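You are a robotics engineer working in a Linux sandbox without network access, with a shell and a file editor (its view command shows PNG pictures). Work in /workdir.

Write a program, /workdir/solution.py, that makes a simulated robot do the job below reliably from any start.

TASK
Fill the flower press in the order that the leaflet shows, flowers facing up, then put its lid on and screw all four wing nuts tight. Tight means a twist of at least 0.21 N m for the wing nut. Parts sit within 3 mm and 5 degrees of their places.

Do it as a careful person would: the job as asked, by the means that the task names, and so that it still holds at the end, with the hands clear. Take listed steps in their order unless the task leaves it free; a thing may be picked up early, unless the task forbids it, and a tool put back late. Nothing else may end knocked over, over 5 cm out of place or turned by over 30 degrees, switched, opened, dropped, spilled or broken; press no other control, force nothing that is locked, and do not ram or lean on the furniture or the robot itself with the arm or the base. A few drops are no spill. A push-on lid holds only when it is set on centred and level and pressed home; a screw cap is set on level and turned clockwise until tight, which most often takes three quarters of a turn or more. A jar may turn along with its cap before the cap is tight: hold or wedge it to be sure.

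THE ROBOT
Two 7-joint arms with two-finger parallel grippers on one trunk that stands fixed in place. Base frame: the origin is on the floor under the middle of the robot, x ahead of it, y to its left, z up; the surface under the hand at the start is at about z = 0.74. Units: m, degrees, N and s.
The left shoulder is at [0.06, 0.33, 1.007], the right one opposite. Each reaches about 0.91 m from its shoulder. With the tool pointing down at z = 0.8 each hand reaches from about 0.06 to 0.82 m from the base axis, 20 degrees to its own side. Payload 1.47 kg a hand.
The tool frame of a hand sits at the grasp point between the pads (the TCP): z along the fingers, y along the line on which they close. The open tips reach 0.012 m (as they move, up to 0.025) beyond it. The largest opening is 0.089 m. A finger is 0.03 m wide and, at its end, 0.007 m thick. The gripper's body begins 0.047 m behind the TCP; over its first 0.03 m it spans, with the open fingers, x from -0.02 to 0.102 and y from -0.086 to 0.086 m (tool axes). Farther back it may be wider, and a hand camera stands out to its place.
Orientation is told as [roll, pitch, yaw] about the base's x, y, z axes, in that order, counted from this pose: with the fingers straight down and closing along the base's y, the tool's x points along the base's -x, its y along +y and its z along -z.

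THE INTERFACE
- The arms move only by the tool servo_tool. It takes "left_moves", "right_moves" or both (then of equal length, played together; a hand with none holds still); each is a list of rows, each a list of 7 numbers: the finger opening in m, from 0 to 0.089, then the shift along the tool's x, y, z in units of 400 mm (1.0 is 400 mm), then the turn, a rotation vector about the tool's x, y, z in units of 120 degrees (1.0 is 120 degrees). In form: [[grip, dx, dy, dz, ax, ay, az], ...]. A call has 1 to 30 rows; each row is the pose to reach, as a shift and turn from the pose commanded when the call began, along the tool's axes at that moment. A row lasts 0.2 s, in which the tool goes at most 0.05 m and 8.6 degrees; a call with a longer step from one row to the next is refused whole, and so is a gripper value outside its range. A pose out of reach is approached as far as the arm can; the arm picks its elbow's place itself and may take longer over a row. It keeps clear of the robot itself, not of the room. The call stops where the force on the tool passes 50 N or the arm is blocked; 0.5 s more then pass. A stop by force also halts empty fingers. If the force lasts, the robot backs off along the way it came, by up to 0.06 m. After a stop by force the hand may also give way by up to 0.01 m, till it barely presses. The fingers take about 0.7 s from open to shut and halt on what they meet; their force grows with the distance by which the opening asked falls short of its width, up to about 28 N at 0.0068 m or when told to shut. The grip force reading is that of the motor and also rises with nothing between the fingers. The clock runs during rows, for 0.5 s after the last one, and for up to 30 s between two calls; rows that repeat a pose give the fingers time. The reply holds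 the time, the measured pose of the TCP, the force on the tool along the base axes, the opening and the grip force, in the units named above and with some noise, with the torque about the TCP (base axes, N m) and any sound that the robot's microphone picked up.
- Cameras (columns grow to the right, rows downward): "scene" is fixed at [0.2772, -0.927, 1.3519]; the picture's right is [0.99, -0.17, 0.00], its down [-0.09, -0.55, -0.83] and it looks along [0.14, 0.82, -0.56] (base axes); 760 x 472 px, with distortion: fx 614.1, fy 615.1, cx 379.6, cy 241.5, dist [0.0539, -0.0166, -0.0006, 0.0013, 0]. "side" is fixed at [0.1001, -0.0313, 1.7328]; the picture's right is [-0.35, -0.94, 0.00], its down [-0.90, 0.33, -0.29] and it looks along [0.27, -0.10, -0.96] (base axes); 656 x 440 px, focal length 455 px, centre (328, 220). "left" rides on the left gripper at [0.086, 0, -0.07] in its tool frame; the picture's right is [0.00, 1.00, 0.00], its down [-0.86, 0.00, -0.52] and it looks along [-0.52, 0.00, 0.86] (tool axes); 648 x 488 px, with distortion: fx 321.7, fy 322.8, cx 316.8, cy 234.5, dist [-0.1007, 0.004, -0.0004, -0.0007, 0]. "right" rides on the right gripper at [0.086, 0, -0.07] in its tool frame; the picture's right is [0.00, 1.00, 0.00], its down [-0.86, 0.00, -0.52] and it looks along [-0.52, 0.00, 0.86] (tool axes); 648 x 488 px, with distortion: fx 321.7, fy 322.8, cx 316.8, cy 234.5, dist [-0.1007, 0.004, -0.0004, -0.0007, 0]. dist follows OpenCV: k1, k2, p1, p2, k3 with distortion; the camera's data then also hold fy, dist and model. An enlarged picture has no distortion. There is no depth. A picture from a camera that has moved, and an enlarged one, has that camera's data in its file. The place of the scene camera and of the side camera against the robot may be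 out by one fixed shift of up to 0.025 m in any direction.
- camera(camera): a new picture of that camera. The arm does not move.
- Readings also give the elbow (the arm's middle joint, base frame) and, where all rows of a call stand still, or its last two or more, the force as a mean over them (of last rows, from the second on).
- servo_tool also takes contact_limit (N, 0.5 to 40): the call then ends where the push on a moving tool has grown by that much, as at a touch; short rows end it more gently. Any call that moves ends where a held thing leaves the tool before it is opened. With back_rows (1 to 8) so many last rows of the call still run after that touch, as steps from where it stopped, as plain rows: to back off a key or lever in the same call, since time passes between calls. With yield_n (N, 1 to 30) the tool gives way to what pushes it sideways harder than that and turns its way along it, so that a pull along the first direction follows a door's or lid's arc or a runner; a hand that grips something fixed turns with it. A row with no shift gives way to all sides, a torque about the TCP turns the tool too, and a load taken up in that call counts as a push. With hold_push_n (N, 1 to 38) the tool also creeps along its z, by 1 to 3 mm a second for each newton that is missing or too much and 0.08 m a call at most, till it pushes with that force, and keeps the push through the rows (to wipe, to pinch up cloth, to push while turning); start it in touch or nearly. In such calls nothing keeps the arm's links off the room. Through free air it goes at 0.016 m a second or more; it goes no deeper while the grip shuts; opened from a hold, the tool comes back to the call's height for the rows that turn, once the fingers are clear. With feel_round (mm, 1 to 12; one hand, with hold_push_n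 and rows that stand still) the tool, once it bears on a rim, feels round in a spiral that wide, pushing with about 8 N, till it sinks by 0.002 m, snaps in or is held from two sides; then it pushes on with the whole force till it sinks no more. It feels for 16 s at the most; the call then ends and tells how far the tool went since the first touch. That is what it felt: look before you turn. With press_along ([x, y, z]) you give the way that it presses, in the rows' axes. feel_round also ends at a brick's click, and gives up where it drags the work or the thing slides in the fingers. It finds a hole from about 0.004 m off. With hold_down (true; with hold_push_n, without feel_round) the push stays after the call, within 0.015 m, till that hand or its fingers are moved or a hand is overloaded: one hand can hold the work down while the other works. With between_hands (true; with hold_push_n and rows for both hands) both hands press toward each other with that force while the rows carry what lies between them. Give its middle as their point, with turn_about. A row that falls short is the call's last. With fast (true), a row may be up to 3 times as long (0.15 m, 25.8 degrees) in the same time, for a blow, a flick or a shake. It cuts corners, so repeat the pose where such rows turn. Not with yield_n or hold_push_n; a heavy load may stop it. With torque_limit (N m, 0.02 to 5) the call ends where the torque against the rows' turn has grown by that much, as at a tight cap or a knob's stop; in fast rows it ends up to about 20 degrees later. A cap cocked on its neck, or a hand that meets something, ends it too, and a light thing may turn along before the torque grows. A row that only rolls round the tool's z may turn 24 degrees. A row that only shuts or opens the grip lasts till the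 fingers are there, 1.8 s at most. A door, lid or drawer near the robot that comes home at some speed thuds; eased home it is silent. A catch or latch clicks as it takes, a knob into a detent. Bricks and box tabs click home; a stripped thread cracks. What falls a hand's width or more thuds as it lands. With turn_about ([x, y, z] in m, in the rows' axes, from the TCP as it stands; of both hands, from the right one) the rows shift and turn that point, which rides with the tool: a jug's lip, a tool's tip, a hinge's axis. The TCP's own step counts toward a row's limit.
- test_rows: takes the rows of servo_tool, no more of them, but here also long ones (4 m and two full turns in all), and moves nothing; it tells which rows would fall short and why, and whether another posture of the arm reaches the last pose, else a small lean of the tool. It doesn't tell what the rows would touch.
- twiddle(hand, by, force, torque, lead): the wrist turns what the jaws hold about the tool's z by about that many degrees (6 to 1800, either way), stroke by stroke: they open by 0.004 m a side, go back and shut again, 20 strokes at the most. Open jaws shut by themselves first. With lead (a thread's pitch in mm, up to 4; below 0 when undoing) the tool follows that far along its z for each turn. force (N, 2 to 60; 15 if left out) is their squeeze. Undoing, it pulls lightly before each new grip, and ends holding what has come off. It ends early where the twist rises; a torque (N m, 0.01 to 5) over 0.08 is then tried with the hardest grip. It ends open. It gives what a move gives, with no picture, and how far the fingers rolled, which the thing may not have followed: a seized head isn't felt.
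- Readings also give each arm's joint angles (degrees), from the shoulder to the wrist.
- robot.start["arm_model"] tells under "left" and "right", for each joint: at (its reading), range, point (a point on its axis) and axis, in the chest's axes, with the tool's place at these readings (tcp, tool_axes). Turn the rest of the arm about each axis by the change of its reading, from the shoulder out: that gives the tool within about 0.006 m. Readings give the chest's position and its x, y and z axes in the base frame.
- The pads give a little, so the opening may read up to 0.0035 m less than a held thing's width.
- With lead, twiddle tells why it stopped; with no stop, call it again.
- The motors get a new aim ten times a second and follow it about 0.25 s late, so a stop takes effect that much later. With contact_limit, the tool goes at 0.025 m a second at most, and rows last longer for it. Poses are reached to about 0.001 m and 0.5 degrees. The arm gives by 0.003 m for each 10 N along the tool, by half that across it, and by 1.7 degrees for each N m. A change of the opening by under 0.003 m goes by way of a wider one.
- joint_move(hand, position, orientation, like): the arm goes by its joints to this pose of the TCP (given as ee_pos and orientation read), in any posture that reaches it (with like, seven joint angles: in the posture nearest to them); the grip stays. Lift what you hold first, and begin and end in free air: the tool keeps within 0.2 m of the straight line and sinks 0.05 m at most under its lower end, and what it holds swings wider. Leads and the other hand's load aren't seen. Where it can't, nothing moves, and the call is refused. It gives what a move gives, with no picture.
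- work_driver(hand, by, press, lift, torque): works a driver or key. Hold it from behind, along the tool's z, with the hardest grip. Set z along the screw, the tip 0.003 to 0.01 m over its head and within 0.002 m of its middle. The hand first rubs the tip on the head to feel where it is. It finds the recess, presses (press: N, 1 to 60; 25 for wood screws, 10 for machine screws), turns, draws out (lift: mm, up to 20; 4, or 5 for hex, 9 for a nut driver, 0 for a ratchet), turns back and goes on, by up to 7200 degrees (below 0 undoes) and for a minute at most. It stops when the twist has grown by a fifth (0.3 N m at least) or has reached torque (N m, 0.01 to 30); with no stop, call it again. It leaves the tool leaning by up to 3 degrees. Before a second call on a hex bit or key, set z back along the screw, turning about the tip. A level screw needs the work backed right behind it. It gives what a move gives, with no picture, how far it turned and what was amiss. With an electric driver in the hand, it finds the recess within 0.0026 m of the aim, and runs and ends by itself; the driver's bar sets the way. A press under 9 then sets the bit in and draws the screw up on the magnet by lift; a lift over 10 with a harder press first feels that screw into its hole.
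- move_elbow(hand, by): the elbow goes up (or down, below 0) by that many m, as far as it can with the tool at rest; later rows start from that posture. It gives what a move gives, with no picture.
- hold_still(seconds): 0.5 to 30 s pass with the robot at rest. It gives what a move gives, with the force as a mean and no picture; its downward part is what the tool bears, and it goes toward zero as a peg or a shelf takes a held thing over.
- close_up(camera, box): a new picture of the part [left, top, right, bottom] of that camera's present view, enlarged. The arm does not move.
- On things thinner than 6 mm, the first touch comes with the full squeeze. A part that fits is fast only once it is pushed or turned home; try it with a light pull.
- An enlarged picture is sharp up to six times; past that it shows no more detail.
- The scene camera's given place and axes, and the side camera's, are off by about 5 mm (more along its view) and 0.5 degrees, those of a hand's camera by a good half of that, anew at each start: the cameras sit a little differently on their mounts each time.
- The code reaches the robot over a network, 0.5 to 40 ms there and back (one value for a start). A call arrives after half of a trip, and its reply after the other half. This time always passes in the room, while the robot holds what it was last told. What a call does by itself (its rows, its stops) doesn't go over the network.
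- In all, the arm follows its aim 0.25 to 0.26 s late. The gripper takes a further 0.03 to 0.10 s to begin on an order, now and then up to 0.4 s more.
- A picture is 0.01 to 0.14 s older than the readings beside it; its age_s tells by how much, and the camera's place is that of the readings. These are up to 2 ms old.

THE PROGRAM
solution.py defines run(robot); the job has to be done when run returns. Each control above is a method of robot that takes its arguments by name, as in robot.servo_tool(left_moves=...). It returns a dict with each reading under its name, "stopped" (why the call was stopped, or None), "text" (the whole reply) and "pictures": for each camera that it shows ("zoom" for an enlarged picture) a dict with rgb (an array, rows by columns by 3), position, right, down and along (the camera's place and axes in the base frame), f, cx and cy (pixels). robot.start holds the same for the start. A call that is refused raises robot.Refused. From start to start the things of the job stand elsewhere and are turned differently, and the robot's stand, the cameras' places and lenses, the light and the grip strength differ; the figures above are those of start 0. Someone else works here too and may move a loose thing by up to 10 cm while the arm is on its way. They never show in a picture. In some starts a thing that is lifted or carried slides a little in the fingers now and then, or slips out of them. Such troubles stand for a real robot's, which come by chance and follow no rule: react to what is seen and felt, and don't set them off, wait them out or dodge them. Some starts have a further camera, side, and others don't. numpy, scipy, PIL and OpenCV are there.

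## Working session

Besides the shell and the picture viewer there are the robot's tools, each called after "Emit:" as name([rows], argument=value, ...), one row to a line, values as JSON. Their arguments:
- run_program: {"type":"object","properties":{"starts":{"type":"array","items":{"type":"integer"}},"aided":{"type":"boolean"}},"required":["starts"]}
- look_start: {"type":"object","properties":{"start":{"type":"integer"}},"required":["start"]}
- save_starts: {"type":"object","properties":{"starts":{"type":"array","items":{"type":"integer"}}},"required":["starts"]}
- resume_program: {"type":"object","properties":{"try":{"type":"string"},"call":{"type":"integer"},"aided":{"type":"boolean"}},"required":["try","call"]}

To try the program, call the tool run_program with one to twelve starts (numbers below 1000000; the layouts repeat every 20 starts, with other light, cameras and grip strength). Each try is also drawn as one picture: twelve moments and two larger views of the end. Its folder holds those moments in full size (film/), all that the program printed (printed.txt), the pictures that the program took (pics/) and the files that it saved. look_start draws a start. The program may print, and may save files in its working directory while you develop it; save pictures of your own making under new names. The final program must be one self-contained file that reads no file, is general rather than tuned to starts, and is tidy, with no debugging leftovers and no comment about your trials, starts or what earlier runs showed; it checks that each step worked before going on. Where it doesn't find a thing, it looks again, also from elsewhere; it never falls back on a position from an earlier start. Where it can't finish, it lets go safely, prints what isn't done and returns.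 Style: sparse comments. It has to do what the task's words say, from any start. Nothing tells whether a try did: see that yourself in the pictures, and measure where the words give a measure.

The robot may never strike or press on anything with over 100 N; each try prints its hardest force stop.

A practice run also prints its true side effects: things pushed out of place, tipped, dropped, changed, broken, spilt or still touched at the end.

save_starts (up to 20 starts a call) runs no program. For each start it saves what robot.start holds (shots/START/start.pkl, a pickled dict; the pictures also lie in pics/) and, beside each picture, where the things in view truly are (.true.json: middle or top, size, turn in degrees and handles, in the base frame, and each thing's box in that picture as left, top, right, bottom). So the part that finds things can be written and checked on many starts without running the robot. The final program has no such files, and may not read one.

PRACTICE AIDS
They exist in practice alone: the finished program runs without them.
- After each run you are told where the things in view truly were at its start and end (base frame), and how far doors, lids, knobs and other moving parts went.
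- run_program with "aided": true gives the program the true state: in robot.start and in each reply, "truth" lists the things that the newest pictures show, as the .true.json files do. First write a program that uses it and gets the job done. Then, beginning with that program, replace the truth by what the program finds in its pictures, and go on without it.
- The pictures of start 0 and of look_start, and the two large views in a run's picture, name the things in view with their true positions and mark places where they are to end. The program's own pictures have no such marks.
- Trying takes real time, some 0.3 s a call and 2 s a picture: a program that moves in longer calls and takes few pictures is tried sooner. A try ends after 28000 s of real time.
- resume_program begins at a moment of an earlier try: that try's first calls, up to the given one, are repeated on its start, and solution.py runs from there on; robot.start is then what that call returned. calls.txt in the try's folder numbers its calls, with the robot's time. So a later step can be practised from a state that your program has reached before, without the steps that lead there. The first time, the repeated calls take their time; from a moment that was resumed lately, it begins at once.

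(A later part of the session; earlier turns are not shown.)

```bash
cd /workdir && ls && wc -l src/*.py && cat build.sh && ls runs 2>/dev/null | tail -3
```

```text
build.sh
cal.pkl
cal2.pkl
dev
drops.pkl
ds.py
ed.py
lg.py
log.txt
m.py
meas.py
mkcal.py
mock.py
mockall.sh
mont.py
pics
runs
shots
show.py
solution.py
src
src_old6
start0
summ.py
summ2.py
t1.py
t2.py
t3.py
tb.py
tb2.py
tb3.py
tb4.py
tb5.py
tc1.py
tc2.py
tdbg.py
tdbg2.py
tdbg3.py
tl.py
tl2.py
tn.py
tn2.py
tn3.py
tn4.py
to1.py
to2.py
tp0.py
tp1.py
tp2.py
tp3.py
tp4.py
tp5.py
tv.py
tv1.py
tv2.py
tv3.py
tv4.py
v
  318 src/a_core.py
  397 src/b_vision.py
  842 src/c_job.py
 1557 total
#!/bin/bash
cd /workdir
if [ "$1" = final ]; then cat src/a_core.py src/b_vision.py src/c_job.py > solution.py
else cat src/a_core.py src/b_vision.py src/c_job.py dev/hooks.py dev/opts.py ${1:+dev/$1.py} dev/spy.py > solution.py; fi
python3 -m pyflakes solution.py 2>/dev/null | head; python3 -c "import ast;ast.parse(open('solution.py').read())"
027_start127
027_start129
027_start130
```

```bash
cd /workdir && cat src/a_core.py
```

```text
"""Fill a flower press as its leaflet shows, put its lid on and tighten the four wing nuts."""
import contextlib
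import functools
import itertools

import cv2
import numpy as np
from scipy import ndimage
from scipy.optimize import least_squares, minimize
from scipy.spatial.transform import Rotation

X, Y, Z = np.eye(3)
DOWN = np.diag([-1.0, 1.0, -1.0])

# The robot
OPEN = 0.089
TIP, FINGER = 0.0242, 0.0067
WRIST = 0.247
REACH = 0.695
HIGH = 1.02
LENS = np.array([0.086, 0.0, -0.07])
SIGHT = np.array([-0.342, 0.0, 0.940])

# The kit
TABLE = 0.74
BOARD = 0.008
PLATE, PLATE_HALF = 0.009, 0.066
BOLT_AT, BOLT_HEIGHT = 0.053, 0.031
SHEET_HALF, CHAMFER = 0.06, 0.02
CARD, BLOTTER = 0.003, 0.002
PITCH, TORQUE = 0.001, 0.32
SLOT, RATE = 0.008, 22.5
CORNERS = (-1, -1), (1, 1), (1, -1), (-1, 1)


class Trouble(Exception):
    """A step did not work."""


def vec(*values):
    return np.array(values, float)


def unit(v):
    return v / np.linalg.norm(v)


def rot(axis, degrees):
    return Rotation.from_rotvec(np.radians(degrees) * unit(axis)).as_matrix()


def turn_of(R):
    return np.degrees(Rotation.from_matrix(R).as_rotvec())


def heading(v):
    return np.degrees(np.arctan2(v[1], v[0]))


def wrap(angle, period=360):
    return (angle + period / 2) % period - period / 2


def swing(a, b):
    """The least rotation that takes direction a to direction b."""
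    axis = np.cross(a, b)
    if np.linalg.norm(axis) < 1e-9:
        return np.eye(3)
    return rot(axis, np.degrees(np.arctan2(np.linalg.norm(axis), a @ b)))


def tilt(pose):
    return np.degrees(np.arccos(np.clip(pose.R[2, 2], -1, 1)))


def down(yaw):
    return rot(Z, yaw) @ DOWN


class Pose:
    def __init__(self, p=(0, 0, 0), R=np.eye(3)):
        self.p, self.R = np.array(p, float), np.array(R, float)

    def __matmul__(self, other):
        if isinstance(other, Pose):
            return Pose(self @ other.p, self.R @ other.R)
        return other @ self.R.T + self.p

    def __add__(self, shift):
        return Pose(self.p + shift, self.R)

    def inverse(self):
        return Pose(-self.R.T @ self.p, self.R.T)

    def slid(self, x, y, degrees=0.0, z=0.0):
        """The pose after a shift along its own axes and a turn about its own z."""
        return self @ Pose((x, y, z), rot(Z, degrees))

    @property
    def yaw(self):
        return heading(self.R[:, 0])


class View:
    """A picture with the pose of its camera."""

    def __init__(self, picture, correction=Pose(), balance=1.0):
        self.rgb = cv2.GaussianBlur((picture["rgb"] * balance).astype(np.float32), (0, 0), 0.7)
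        axes = np.array([picture["right"], picture["down"], picture["along"]]).T
        self.given = Pose(picture["position"], Rotation.from_matrix(axes).as_matrix())
        self.camera = self.given @ correction
        self.focal = vec(picture["f"], picture.get("fy", picture["f"]))
        self.centre = vec(picture["cx"], picture["cy"])
        self.dist = picture.get("dist", np.zeros(5))

    def project(self, points, camera=None):
        local = (camera or self.camera).inverse() @ points
        x, y = np.moveaxis(local[..., :2] / np.maximum(local[..., 2:], 1e-3), -1, 0)
        k1, k2, p1, p2, k3 = self.dist
        r2 = np.minimum(x * x + y * y, 2.5)
        k = 1 + r2 * (k1 + r2 * (k2 + r2 * k3))
        bent = [x * k + 2 * p1 * x * y + p2 * (r2 + 2 * x * x), y * k + p1 * (r2 + 2 * y * y) + 2 * p2 * x * y]
        return np.stack(bent, -1) * self.focal + self.centre

    def sample(self, pixels):
        """Colours at these pixels, NaN outside the picture."""
        return cv2.remap(self.rgb, pixels.astype(np.float32), None, cv2.INTER_LINEAR, borderValue=(np.nan,) * 3)

    def flat(self, plane, half, step):
        """The picture redrawn on a plane (rows along its x, columns along its y), with the points drawn."""
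        a, b = (np.arange(-h, h + step / 2, step) for h in half)
        points = plane @ np.stack(np.meshgrid(a, b, [0.0], indexing="ij"), -1)[:, :, 0]
        return self.sample(self.project(points)), points


class Arm:
    def __init__(self, robot, name):
        self.robot, self.name = robot, name
        self.side = 1 if name == "left" else -1
        self.shoulder = np.array(robot.start["chest position"]) + vec(0.06, 0.33 * self.side, 0)
        self.correction, self.balance, self.bias, self.base = Pose(), 1.0, np.zeros(3), None
        self.read(robot.start)
        self.aim, self.opening = self.pose, OPEN

    def read(self, reply):
        R = Rotation.from_euler("xyz", reply[self.name + "_orientation"], degrees=True).as_matrix()
        self.pose = Pose(reply[self.name + "_ee_pos"] + self.bias, R @ DOWN)
        self.width = reply[self.name + "_width"]
        self.force = np.array(reply[self.name + "_ft_force"])
        self.moment = np.array(reply[self.name + "_moment"])
        self.last_joint = reply[self.name + "_joint angles"][-1]
        self.stopped = reply["stopped"]

    def stretch(self, pose):
        return np.linalg.norm(pose @ (-WRIST * Z) - self.shoulder)

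    def twist(self, pose, last_joint=0.0):
        """The yaw of a tool pose, counted so that the last joint stands nearest to this angle."""
        yaw = heading((swing(pose.R[:, 2], -Z) @ pose.R @ DOWN)[:, 0])
        middle = heading(pose @ (-WRIST * Z) - self.shoulder) + (180 + last_joint) * self.side
        return middle + wrap(yaw - middle)

    def reaches(self, pose):
        wrist = pose @ (-WRIST * Z) - self.shoulder
        last_joint = self.twist(pose) - heading(wrist) - 180 * self.side
        clear = wrist[0] > 0.13 and min(np.hypot(wrist[0], wrist[1] + y) for y in (0, 0.66 * self.side)) > 0.2
        return self.stretch(pose) < REACH and clear and abs(last_joint) < 165

    def within_reach(self, pose):
        """The pose, drawn toward the shoulder as far as need be."""
        return pose + max(0, self.stretch(pose) - REACH) * unit(self.shoulder - pose @ (-WRIST * Z))

    def arrived(self, distance, degrees):
        error = self.aim.inverse() @ self.pose
        return np.linalg.norm(error.p) < distance and np.linalg.norm(turn_of(error.R)) < degrees

    def wait(self, seconds):
        self.read(self.robot.hold_still(seconds=seconds))

    def play(self, steps, **limits):
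        """Run through (pose, opening) steps; False if a call was stopped."""
        while steps:
            back, rows, last = self.aim.inverse(), [], np.zeros(3)
            for pose, opening in steps[:30]:
                step = back @ pose
                turn = turn_of(step.R)
                if np.linalg.norm(turn - last) > 90:
                    turn -= 360 * unit(turn)
                rows.append([float(v) for v in (opening, *step.p / 0.4, *turn / 120)])
                last = turn
            (self.aim, self.opening), steps = steps[len(rows) - 1], steps[len(rows):]
            self.read(self.robot.servo_tool(**{self.name + "_moves": rows}, **limits))
            if not self.stopped and not self.arrived(0.003, 2):
                self.wait(1.5)
            if self.stopped or not self.arrived(0.012, 4):
                self.aim = self.pose
                return False
            # Rows count from the commanded pose, which is only known through the measured one.
            error, trust = self.aim.inverse() @ self.pose, 0.2 if self.arrived(0.0025, 2) else 0.9
            self.aim = self.aim @ Pose(trust * error.p, Rotation.from_rotvec(0.6 * turn_of(error.R), True).as_matrix())
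        return True

    @staticmethod
    def line(start, goal, turn, step):
        def between(k):
            z = unit(start.R[:, 2] * (1 - k) + goal.R[:, 2] * k)
            return Pose(start.p + (goal.p - start.p) * k, swing(-Z, z) @ down(turn[0] + (turn[1] - turn[0]) * k))

        count = max(1, int(np.ceil(np.linalg.norm(goal.p - start.p) / step)))
        while True:
            poses = [between(k) for k in np.linspace(0, 1, count + 1)]
            largest = max(np.linalg.norm(turn_of(a.R.T @ b.R)) for a, b in zip(poses, poses[1:]))
            if largest < 8.4:
                return poses[1:]
            count = max(count + 1, int(count * largest / 8.4))

    def attempt(self, *goals, opening=None, step=0.048, rest=0, **limits):
        opening = self.opening if opening is None else opening
        poses, yaw = [self.aim], self.twist(self.aim, self.last_joint)
        for goal in goals:
            turn = self.twist(goal) - yaw
            turn = wrap(turn) if abs(wrap(turn)) < 6 else turn
            poses += self.line(poses[-1], goal, (yaw, yaw + turn), step)
            yaw += turn
        return self.play([(pose, opening) for pose in poses[1:] + poses[-1:] * rest], **limits)

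    def move(self, *goals, **options):
        if not self.attempt(*goals, **options):
            raise Trouble(f"the {self.name} arm did not get through: {self.stopped or 'out of reach'}")

    def settle(self, goal, within=0.0007, tries=5, **options):
        """Go to a pose and aim anew until the hand is measured to be there."""
        self.move(goal, rest=1, **options)
        for _ in range(tries):
            miss = self.pose.p - goal.p
            if np.linalg.norm(miss * (1, 1, 0.6)) < within:
                break
            again = Pose(self.aim.p - 0.5 * miss, goal.R)
            self.move(again + 0.002 * Z, again, rest=1)

    def touch(self, depth, force=3, step=0.001):
        """Go down until something is met; False if nothing is."""
        self.attempt(self.aim + -depth * Z, step=step, contact_limit=force)
        return bool(self.stopped)

    def press(self, force, steps=None, **limits):
        """Push lightly along the tool, standing still or through these steps."""
        self.play(steps or [(self.aim, self.opening)] * 6, hold_push_n=force, **limits)
        self.aim = self.pose

    def grip(self, opening):
        self.play([(self.aim, opening)])

    def check_grip(self, least, most):
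        if not least < self.width < most:
            self.grip(min(most + 0.02, OPEN))
            raise Trouble(f"the {self.name} hand does not hold what it should")

    def travel(self, goal, height, **options):
        """Go to a pose by a way that keeps the TCP at this height or above."""
        legs = [p + (height - p.p[2]) * Z for p in (self.aim, goal) if p.p[2] < height - 0.005]
        self.move(*legs, goal, **options)

    def viewpoint(self, target, eye, roll=None):
        """The tool pose that has the camera at eye, or as near as the arm reaches, looking at target.

        At roll 0 the camera is on the shoulder's side of the hand, at 180 on the far side."""
        while True:
            out = (eye - self.shoulder) * vec(1, 1, 0)
            turned = np.interp(np.linalg.norm(out), (0.3, 0.55), (60, 170)) if roll is None else roll
            R = down(heading(out) + self.side * turned)
            R = swing(R @ SIGHT, unit(target - eye)) @ R
            pose = Pose(eye - R @ LENS, R)
            if self.stretch(pose) < REACH:
                return pose
            eye = eye - 0.01 * unit(out)

    def picture(self, target=None, radius=None):
        """The whole view, or an enlarged one of the ball of this radius round the target."""
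        if radius is None:
            reply = self.robot.camera(camera=self.name)
            self.lens = View(reply["pictures"][self.name])
            self.lens.camera = self.pose.inverse() @ self.lens.camera
            return View(reply["pictures"][self.name], self.correction, self.balance)
        local = self.pose.inverse() @ target
        size = vec(*self.lens.rgb.shape[1::-1])
        half = np.minimum(self.lens.focal[0] * radius / np.linalg.norm(local - LENS) * vec(4 / 3, 1), size / 2 - 2)
        middle = np.clip(self.lens.project(local), half + 1, size - half - 1)
        box = [int(v) for v in (*(middle - half), *(middle + half))]
        reply = self.robot.close_up(camera=self.name, box=box)
        return View(reply["pictures"]["zoom"], self.correction, self.balance)

    def wake(self):
        """Take the hand to a known posture, and match its readings to the place given for its camera."""
        self.park()
        self.wait(0.5)
        self.bias = self.bias + self.picture().given.p - self.pose @ LENS

    def look(self, target, eye, radius=None, roll=None, height=0.93):
        self.travel(self.viewpoint(target, eye, roll), height, opening=OPEN, rest=2)
        return self.picture(target, radius)

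    def fly(self, goal, posture):
        """Go through free air to a pose, by the joints if possible, so that the arm unwinds."""
        self.travel(Pose(self.aim.p * (1, 1, 0) + max(self.aim.p[2], HIGH) * Z, self.aim.R), HIGH)
        angles = Rotation.from_matrix(goal.R @ DOWN).as_euler("xyz", degrees=True)
        try:
            self.read(self.robot.joint_move(hand=self.name, position=goal.p.tolist(), orientation=angles.tolist(),
                                            like=list(posture)))
            self.aim = goal if not self.stopped else self.pose
        except self.robot.Refused:
            self.move(goal)

    def park(self):
        place = Pose(self.shoulder + vec(0.34, 0.18 * self.side, 0.06), down(150 * self.side))
        if np.linalg.norm(self.aim.p - place.p) > 0.01:
            self.travel(Pose(place.p, swing(self.aim.R[:, 2], -Z) @ self.aim.R), 0.98)
            self.fly(place, (-28, 0, 0, 110, 0, 70, -58))
```

```bash
cd /workdir && cat src/b_vision.py
```

```text
def outline(corners, z=0.0, piece=0.01, closed=True):
    """A counter-clockwise outline as short pieces: both ends and a point 1 m out from the middle."""
    points = [vec(x, y, z) for x, y in corners]
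    pieces = []
    for a, b in zip(points, points[1:] + points[:1] * closed):
        marks = np.linspace(a, b, max(1, round(np.linalg.norm(b - a) / piece)) + 1)
        pieces += [(p, q, (p + q) / 2 + unit(np.cross(b - a, Z))) for p, q in zip(marks, marks[1:])]
    return np.array(pieces)


def all_round(shape):
    return np.concatenate([shape @ rot(Z, 90 * k).T for k in range(4)])


def circle(x, y, radius, count=8):
    return [(x + radius * np.cos(a), y + radius * np.sin(a)) for a in np.arange(count) * 2 * np.pi / count]


def split(shape):
    middle = shape[:, :2].mean(1)
    return middle, shape[:, 2] - middle


FLAT = SHEET_HALF - CHAMFER
SHEET = all_round(outline([(SHEET_HALF, -FLAT), (SHEET_HALF, FLAT), (FLAT, SHEET_HALF)], closed=False))
TURNS = [Pose(R=rot(Z, turn)) for turn in (0, 90, -90, 180)]
OVER = Pose(R=rot(Y, 180))
STANDING = Pose((0, 0, SHEET_HALF), rot(Y, -90))
SIDES = all_round(outline([(PLATE_HALF, -0.035), (PLATE_HALF, 0.035)], closed=False))
STOPS = all_round(outline([(0.074, 0.045), (0.074, 0.074), (0.045, 0.074)], closed=False))
RIM = all_round(outline([(PLATE_HALF, -0.06), (PLATE_HALF, 0.06)], closed=False))
BOLT_TIP = outline(circle(0, 0, 0.002, 12))
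BOLT_TIPS = all_round(BOLT_TIP + (BOLT_AT, BOLT_AT, BOLT_HEIGHT))
HOLES = all_round(outline(circle(BOLT_AT, BOLT_AT, 0.0042, 12)[::-1]))
HELD_LID = np.concatenate([HOLES, RIM[np.abs(RIM[:, 0, 0]) > 0.065]])
BAR = outline([(0.009, -0.055), (0.009, 0.055), (-0.009, 0.055), (-0.009, -0.055)], 0.016)
WOOD = vec(1.47, 1, 0.62)
FLOWERS = {"pansy": vec(0, -1, 1), "fern": vec(-1, 1, 0), "marigold": vec(1, 0, -1)}
FLOWER_CELLS = (0, 0), (44, -104), (44, 0)


def warmth(rgb):
    return (rgb[..., 0] - rgb[..., 2]) / (rgb[..., 0] + rgb[..., 2] + 20)


def wood_edge(inner, outer):
    return np.clip((warmth(inner) - warmth(outer)) / 0.3, -1, 1)


def dark_edge(inner, outer):
    return (inner[..., 0] - outer[..., 0]) / (inner[..., 0] + outer[..., 0] + 20)


def any_edge(inner, outer):
    change = np.linalg.norm(inner - outer, axis=-1) / (np.linalg.norm(inner + outer, axis=-1) + 40)
    return change / (change + 0.03)


def brown_edge(inner, outer):
    return any_edge(inner, outer) * (warmth(inner) > 0.24)


def white_edge(inner, outer):
    return any_edge(inner, outer) * (np.abs(warmth(inner) - 0.06) < 0.12) * (inner[..., 1] > outer[..., 1])


def scan(view, pose, shape, spread, step, edge, count=1):
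    """The best (score, pose) pairs on a grid of shifts and turns, by the contrast across an outline."""
    middle, normal = split(shape)
    probes = np.stack([middle - 0.8 * step * normal, middle + 0.8 * step * normal])
    xs, ys, turns = (np.linspace(-s, s, 2 * int(np.ceil(s / d)) + 1)
                     for s, d in zip(spread, (step, step, np.degrees(step / 0.06))))
    scores = np.zeros((len(xs), len(ys), len(turns)))
    for (i, x), (k, turn) in itertools.product(enumerate(xs), enumerate(turns)):
        points = (pose.slid(x, 0, turn) @ probes)[:, None] + ys[:, None, None] * pose.R[:, 1]
        inner, outer = map(view.sample, view.project(points))
        scores[i, :, k] = np.nan_to_num(edge(inner, outer)).mean(1)
    found = []
    for _ in range(count):
        i, j, k = np.unravel_index(scores.argmax(), scores.shape)
        found.append((scores[i, j, k], pose.slid(xs[i], ys[j], turns[k])))
        scores[np.hypot(xs[:, None] - xs[i], ys - ys[j]) < 0.04] = -1
    return found


def trace(view, shape, reach):
    """Where the sharpest edge crosses each piece: which pieces have one, its pixel, its normal in m per pixel."""
    middle, ends = split(shape)[0], view.project(shape[:, :2])
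    tangent = ends[:, 1] - ends[:, 0]
    side = tangent[:, ::-1] * (1, -1) / np.linalg.norm(tangent, axis=1, keepdims=True)
    scale = np.linalg.norm(middle - view.camera.p, axis=1, keepdims=True) / view.focal[0]
    across = np.linspace(-1, 1, 41) * np.maximum(reach / scale, 5)
    strips = np.linspace(ends[:, 0], ends[:, 1], 9)[1:-1, :, None] + across[..., None] * side[:, None]
    slope = np.linalg.norm(np.gradient(np.mean([view.sample(s) for s in strips], 0), axis=1), axis=-1)
    slope = ndimage.gaussian_filter1d(np.nan_to_num(slope), 1.5, axis=1)
    peak = slope.argmax(1)
    near = np.abs(np.arange(41) - peak[:, None]) <= 6
    weight = np.maximum(slope - 0.7 * slope.max(1, keepdims=True), 0) * near + 1e-9
    seen = (peak > 2) & (peak < 38) & (slope.max(1) > 1.5 * np.median(slope, 1)) & (slope.min(1) > 0)
    spot = ends.mean(1) + side * ((weight * across).sum(1) / weight.sum(1))[:, None]
    return seen, spot[seen], (side * scale)[seen]


def refine(views, pose, shape, reach, free=(0, 1, 5)):
    """The pose that lays an outline, slightly grown or shrunk, on the pictures' edges; the share that agrees."""
    def moved(d):
        step = np.zeros(6)
        step[list(free)] = d[:-1]
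        return pose @ Pose(step[:3] / 1000, Rotation.from_rotvec(step[3:], degrees=True).as_matrix())

    def misses(d):
        points = moved(d) @ (middle + outward * d[-1] / 1000)
        parts = [((view.project(points[seen]) - pixels) * normals).sum(1)
                 for view, (seen, pixels, normals) in zip(views, edges)]
        return np.append(1000 * np.concatenate(parts), 0.3 * len(views) * d[-1])

    middle, outward = split(shape)
    for width in (reach, 0.6 * reach):
        edges = [trace(view, pose @ shape, width) for view in views]
        scales = np.concatenate([np.linalg.norm(normals, axis=1) for _, _, normals in edges])
        if len(scales) < 8:
            return pose, 0.0
        rough = least_squares(misses, np.zeros(len(free) + 1), loss="soft_l1", f_scale=0.3)
        fit = least_squares(misses, rough.x, loss="cauchy", f_scale=0.2)
        pose = moved(fit.x)
    return pose, (np.abs(fit.fun[:-1]) < 1500 * scales).sum() / len(shape) / len(views)


def locate(view, guess, shape, shift, turn, step=0.001, edge=any_edge):
    pose = scan(view, guess, shape, (shift, shift, turn), step, edge)[0][1]
    return refine([view], pose, shape, min(2.5 * step, 0.001 + step))


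def hunt(views, shape, edge, area, spread, count, guess=None):
    """Plates that lie in this area at any slope, as (share of edges that agrees, pose), by a random search."""
    def frames(d):
        slope = Rotation.from_rotvec(d[:, 3:] * (1, 1, 0))
        return (slope * Rotation.from_rotvec(d[:, 3:] * Z)).as_matrix()

    def contrast(d, reach):
        probes = np.stack([middle - reach * normal, middle + reach * normal])[:, None] @ frames(d).transpose(0, 2, 1)
        return sum(np.nan_to_num(edge(*map(view.sample, view.project(probes + d[:, None, :3])))).mean(1) for view in views)

    middle, normal = split(shape[::2])
    random = np.random.default_rng(0)
    slope = random.normal(size=(count, 2)) * random.choice((0.2, 0.2, 0.6), (count, 1))
    height = 0.06 * np.sin(np.linalg.norm(slope, axis=1)) + random.uniform(-0.004, 0.018, count)
    places = np.c_[random.uniform(-1, 1, (count, 2)) * spread, height]
    d = np.c_[area @ places, slope, random.uniform(0, np.pi / 2, count)]
    scores = np.concatenate([contrast(part, 0.009) for part in np.array_split(d, count // 5000 + 1)])
    d = d[np.argsort(-scores)[:150]]
    if guess:
        slope = swing(Z, guess.R[:, 2])
        d[-10:] = *guess.p, *np.radians(turn_of(slope)[:2]), np.radians(heading((slope.T @ guess.R)[:, 0]))
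    for reach in np.geomspace(0.008, 0.0012, 20):
        steps = random.normal(size=(len(d), 24, 6)) * reach * (0.4, 0.4, 0.4, 8, 8, 6) * np.linspace(0, 1.5, 24)[:, None]
        scores = contrast((d[:, None] + steps).reshape(-1, 6), reach).reshape(len(d), -1)
        d = d + steps[np.arange(len(d)), scores.argmax(1)]
    found, d = [], d[np.argsort(-scores.max(1))]
    while len(d) and len(found) < 6:
        found.append(refine(views, Pose(d[0, :3], frames(d)[0]), shape, 0.0025, range(6))[::-1])
        d = d[np.abs((d - d[0])[:, :5] / (0.01, 0.01, 0.01, 0.15, 0.15)).max(1) > 1]
    found.sort(key=lambda pair: -pair[0])
    return [(agreed, pose) for k, (agreed, pose) in enumerate(found)
            if all(np.linalg.norm(pose.p - better.p) > 0.005 for _, better in found[:k])]


def follow_slide(view, tool, held, shape):
    """The pose in the hand of a thing that may have slid between the fingers; the share of edges that agrees."""
    pads = tool @ Pose(R=rot(X, 90))
    thing = pads.inverse() @ tool @ held
    shape = thing @ shape
    slid, agreed = locate(view, pads, shape[shape[:, 0, 0] > -0.03], 0.02, 8)
    return tool.inverse() @ slid @ thing, agreed


def find_base(view):
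    """The pose of the top of the press's base, known by the stops at its corners."""
    area = Pose((0.52, -0.05, TABLE + BOARD + PLATE))
    shape = np.concatenate([SIDES, STOPS])
    rough = [pose for _, pose in scan(view, area, shape[::2], (0.25, 0.4, 45), 0.005, wood_edge, 4)]
    score, pose = max((scan(view, pose, shape, (0.006, 0.006, 5), 0.002, wood_edge)[0] for pose in rough),
                      key=lambda found: found[0])
    return pose if score > 0.3 else None


def far_sides(view, base):
    """The top edges of the base that stand against the board in this view."""
    middle, normal = split(SIDES)
    return SIDES[((base.inverse() @ view.camera.p - middle) * normal).sum(1) < 0]


def calibrate(views, base, height_doubt):
    """The error of a hand camera's mount and the pose of the base, from views of the base."""
    def unpack(d):
        mount = Pose(d[:3] / 1000, Rotation.from_rotvec(d[3:6], degrees=True).as_matrix())
        return mount, base.slid(d[6] / 1000, d[7] / 1000, d[8], d[9] / 1000), vec(1 + d[10] / 66, 1 + d[10] / 66, 1)

    def misses(d):
        mount, pose, size = unpack(d)
        parts = [((view.project(pose @ (middle * size), view.given @ mount) - pixels) * normals).sum(1)
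                 for view, (middle, pixels, normals) in zip(views, edges)]
        miss = 1000 * np.concatenate(parts)
        doubt = d / (2, 2, 4, 0.2, 0.2, 0.2, 20, 20, 20, height_doubt, 0.3)
        return np.concatenate([miss / (1 + (miss / outlier) ** 2) ** 0.4, 0.25 * doubt])

    shape = np.concatenate([SIDES, STOPS])
    scans = [[scan(view, base + z * Z, shape, (0.018, 0.018, 2), 0.0015, wood_edge)[0] for view in views]
             for z in np.linspace(-0.016, 0.016, 7)]
    poses = [pose for _, pose in max(scans, key=lambda found: sum(score for score, _ in found))]
    d = np.zeros(11)
    for reach, outlier in ((0.003, 3.0), (0.0015, 0.4)):
        edges = []
        for view, pose in zip(views, poses):
            sides = far_sides(view, pose)
            seen, pixels, normals = trace(view, pose @ sides, reach)
            edges.append((split(sides)[0][seen], pixels, normals))
        fit = least_squares(misses, d)
        d = fit.x
        mount, pose, _ = unpack(d)
        poses = [pose] * len(views)
        for view in views:
            view.camera = view.given @ mount
    if (np.abs(fit.fun[:-11]) < 0.3).sum() < 12 * len(views):
        raise Trouble("the base of the press is not seen clearly")
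    return mount, pose


def colour_balance(views, base):
    """The gains that give the wood of the base its usual colour."""
    wood = np.nanmedian([view.flat(base, (0.04, 0.04), 0.004)[0] for view in views], (0, 1, 2))
    return WOOD * wood[1] / wood


def read_leaflet(view, base):
    """The flowers in the order of the leaflet's steps."""
    slant = base @ Pose((0.29, 0, 0.116), rot(Y, -54) @ rot(Z, 180))
    page = np.nan_to_num(view.flat(slant, (0.19, 0.33), 0.002)[0])
    blooms = {}
    for name, tint in FLOWERS.items():
        colour = cv2.GaussianBlur((page @ tint).astype(np.float32), (0, 0), 2.5)
        around = np.max([ndimage.shift(colour, step, order=1, mode="nearest") for step in circle(0, 0, 11)[1:]], 0)
        blooms[name] = ndimage.maximum_filter(colour - around, 21) / max((colour - around).max(), 8)

    def match(order):
        cells = [ndimage.shift(blooms[name], np.negative(cell), order=0) for name, cell in zip(order, FLOWER_CELLS)]
        return np.min(cells, 0).max()

    *_, second, best = sorted(itertools.permutations(FLOWERS), key=match)
    return best if match(best) > max(0.5, 1.3 * match(second)) else None


def kind_of(view, sheet):
    """"card" or the name of the flower on a sheet's upper face."""
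    face, _ = view.flat(sheet, (0.05, 0.05), 0.002)
    middle, border = face[8:-8, 8:-8].reshape(-1, 3), face[10:-10, [0, 1, -2, -1]].reshape(-1, 3)
    paper = np.nanmedian(border, 0)
    if warmth(paper) > 0.22:
        return "card"
    shade = np.nan_to_num(middle / paper, nan=1)
    ink = shade[shade.min(1) < 0.7]
    if len(ink) < 0.2 * len(shade):
        return None
    pansy, fern, marigold = np.array(list(FLOWERS.values())) @ ink.T / (ink.sum(1) + 0.3)
    shares = {"pansy": np.mean(pansy > 0.1), "fern": 0.7 * np.mean(fern > 0.03),
              "marigold": np.mean((marigold > 0.15) & (fern < -0.05))}
    return max(shares, key=shares.get) if max(shares.values()) > 0.25 else None


def find_sheets(view, area, spread):
    """The sheets that stand on edge in this area of the board: (kind, pose of the sheet)."""
    shape, sheets = STANDING @ SHEET, []
    for score, rough in scan(view, area, shape, spread, 0.003, any_edge, 6):
        foot, agreed = locate(view, rough, shape[shape[:, 0, 2] > 0.035], 0.004, 4)
        kind = kind_of(view, foot @ STANDING) if score > 0.6 and agreed > 0.7 else None
        if kind and all(np.linalg.norm((foot @ STANDING).p - other.p) > 0.04 for _, other in sheets):
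            sheets.append((kind, foot @ STANDING))
    return sheets


def along_bar(views, lid):
    """The pose of the lid's top, turned so that its y runs along the bar."""
    return max((lid.slid(0, 0, turn) for turn in (0, 90)),
               key=lambda way: sum(scan(view, way, BAR, (0.003, 0.003, 0), 0.001, any_edge)[0][0] for view in views))


WING = vec((6, 1), (14, 8), (15, 10), (15, 14.8), (13.7, 16.6), (10.4, 17), (8, 15.5), (5.3, 8)) / 1000
NUT = [np.array([(x, y, z) for x, y in circle(0, 0, 0.0063, 16) for z in (0, 0.0076)]),
       *(np.array([(side * u, y, v) for u, v in WING for y in (-0.0014, 0.0014)]) for side in (1, -1))]
NUT_MIDDLE, WING_TIPS = vec(0, 0, 0.008), vec(0, 0, 0.0124)


def yellowness(rgb):
    return (rgb[..., 1] - rgb[..., 2]) / (np.abs(rgb[..., 0] - rgb[..., 2]) + 5)


def brass(view):
    rgb = view.rgb
    metal = np.clip((warmth(rgb) - 0.2) / 0.14, 0, 1) * np.clip((yellowness(rgb) - 0.43) / 0.07, 0, 1)
    bright = rgb[..., 1] - np.median(rgb[..., 1])
    glint = ((rgb[..., 1] > 235) & (bright > 40)) | ((yellowness(rgb) > 0.72) & (warmth(rgb) > 0.05) & (bright > 25))
    return cv2.resize(np.maximum(metal, glint), None, fx=0.5, fy=0.5, interpolation=cv2.INTER_AREA)


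def silhouette(view, parts, size):
    image = np.zeros(size, np.uint8)
    for part in parts:
        pixels = np.clip((view.project(part) - 0.5) * 8, -1e5, 1e5).astype(np.int32)
        cv2.fillConvexPoly(image, cv2.convexHull(pixels), 255, cv2.LINE_AA, 4)
    return image.astype(np.float32) / 255


def nut_match(views, masks, pose, margin=13):
    """From 0 to 1, how well the brass in the pictures fills a nut's shape and ends at its border."""
    total = 0.0
    for view, mask in zip(views, masks):
        inside = silhouette(view, [pose @ part for part in NUT], mask.shape)
        border = cv2.dilate(inside, np.ones((margin, margin))) - inside
        total += (inside * mask).sum() / (inside.sum() + (border * mask).sum() + 1)
    return total / len(views)


def blob_middle(views, masks, near):
    """The point where the patches of brass nearest to a point meet in these views."""
    crosses, sides = [], []
    for view, mask in zip(views, masks):
        solid = ndimage.binary_opening(ndimage.binary_closing(mask > 0.7, iterations=3), iterations=3)
        _, _, stats, centres = cv2.connectedComponentsWithStats(solid.astype(np.uint8))
        longest, area = stats[:, 2:4].max(1), stats[:, 4]
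        pixels = 2 * centres[(area > 200) & (area > 0.12 * longest ** 2) & (longest < 160)] + 0.5
        if not len(pixels):
            return near
        pixel = pixels[np.linalg.norm(pixels - view.project(near), axis=1).argmin()]
        ray = unit(view.camera.R @ np.append((pixel - view.centre) / view.focal, 1))
        crosses.append(np.eye(3) - np.outer(ray, ray))
        sides.append(crosses[-1] @ view.camera.p)
    return np.linalg.solve(np.sum(crosses, 0), np.sum(sides, 0))


def fit_nut(views, near):
    """The pose of a nut (origin under the hub, x along the wings) that lies near this point, and the match."""
    def pose_of(d):
        R = rot(Z, 5 * d[3]) @ rot(X, 5 * d[4]) @ rot(Y, 5 * d[5])
        return Pose(middle + d[:3] / 1000 - R @ NUT_MIDDLE, R)

    def improve(d, size, rounds):
        corners = d + size * np.vstack([np.zeros(6), np.eye(6)])
        fit = minimize(lambda d: -nut_match(views, masks, pose_of(d)), d, method="Nelder-Mead",
                       options={"initial_simplex": corners, "maxfev": rounds, "xatol": 0.05})
        return fit.fun, fit.x

    masks = [brass(view) for view in views]
    middle, results = blob_middle(views, masks, near), []
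    for lean, span in ((0, 180), (90, 360), (119, 360)):
        guesses = [vec(0, 0, 0, yaw / 5, lean / 5, 0) for yaw in range(0, span, 10)]
        results.append(improve(max(guesses, key=lambda d: nut_match(views, masks, pose_of(d))), 1.5, 250))
    pose = pose_of(improve(min(results, key=lambda result: result[0])[1], 0.8, 400)[1])
    return pose, nut_match(views, masks, pose, 37)


def brass_spots(view, plane, half):
    """Small lone patches of brass on a plane as (score, point), and all points of brass or wood."""
    image, points = view.flat(plane, half, 0.001)
    image = np.nan_to_num(image)
    warm = np.clip((warmth(image) - 0.1) / 0.2, 0, 1)
    glint = (yellowness(image) > 0.72) & (warmth(image) > 0.08)
    metal = np.maximum(warm * np.clip((yellowness(image) - 0.46) / 0.08, 0, 1), glint).astype(np.float32)
    distance = np.hypot(*np.mgrid[-24:25, -24:25])
    core, ring = (mask / mask.sum() for mask in (distance < 7.5, (distance > 17) & (distance < 24)))
    score = cv2.filter2D(metal, -1, core - 1.5 * ring, borderType=cv2.BORDER_CONSTANT)
    peaks = (score == ndimage.maximum_filter(score, 25)) & (score > 0.2)
    return list(zip(score[peaks], points[peaks])), points[::2, ::2][warm[::2, ::2] > 0.9]


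def clutter_round(view, plate, plane):
    """The points of a plane where brass or wood is seen beside a sheet."""
    points = brass_spots(view, plane, (0.16, 0.16))[1]
    eye, local = plate.inverse() @ view.camera.p, plate.inverse() @ points
    x, y, _ = np.abs(eye + (local - eye) * eye[2] / (eye - local)[:, 2:]).T
    return points[(np.maximum(x, y) > SHEET_HALF + 0.003) | (x + y > SHEET_HALF + FLAT + 0.004)]


def nut_on_bolt(view, base, corner):
    """The heading of the wings of the nut on this bolt, or None if it bears no nut."""
    def brass_at(points):
        rgb = view.sample(view.project(bolt @ points))
        return np.nan_to_num(np.clip((yellowness(rgb) - wood) / 0.12, 0, 1) * (warmth(rgb) > 0.2))

    bolt = base.slid(*np.multiply(corner, BOLT_AT), z=BOLT_HEIGHT)
    wood = np.nanmedian(yellowness(view.flat(base.slid(0, 0, z=0.024), (0.04, 0.04), 0.004)[0]))
    if brass_at(np.array([[(x, y, 0.003) for x, y in circle(0, 0, 0.005, 24)]])).mean() < 0.5:
        return None
    wings = np.array([(u, y, 0.011) for u in np.linspace(-0.014, 0.014, 15) for y in (-0.001, 0, 0.001) if abs(u) > 0.007])
    fill = brass_at(np.array([wings @ rot(Z, yaw).T for yaw in range(180)])).mean(1)
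    return base.yaw + ndimage.gaussian_filter1d(fill, 4, mode="wrap").argmax()
```

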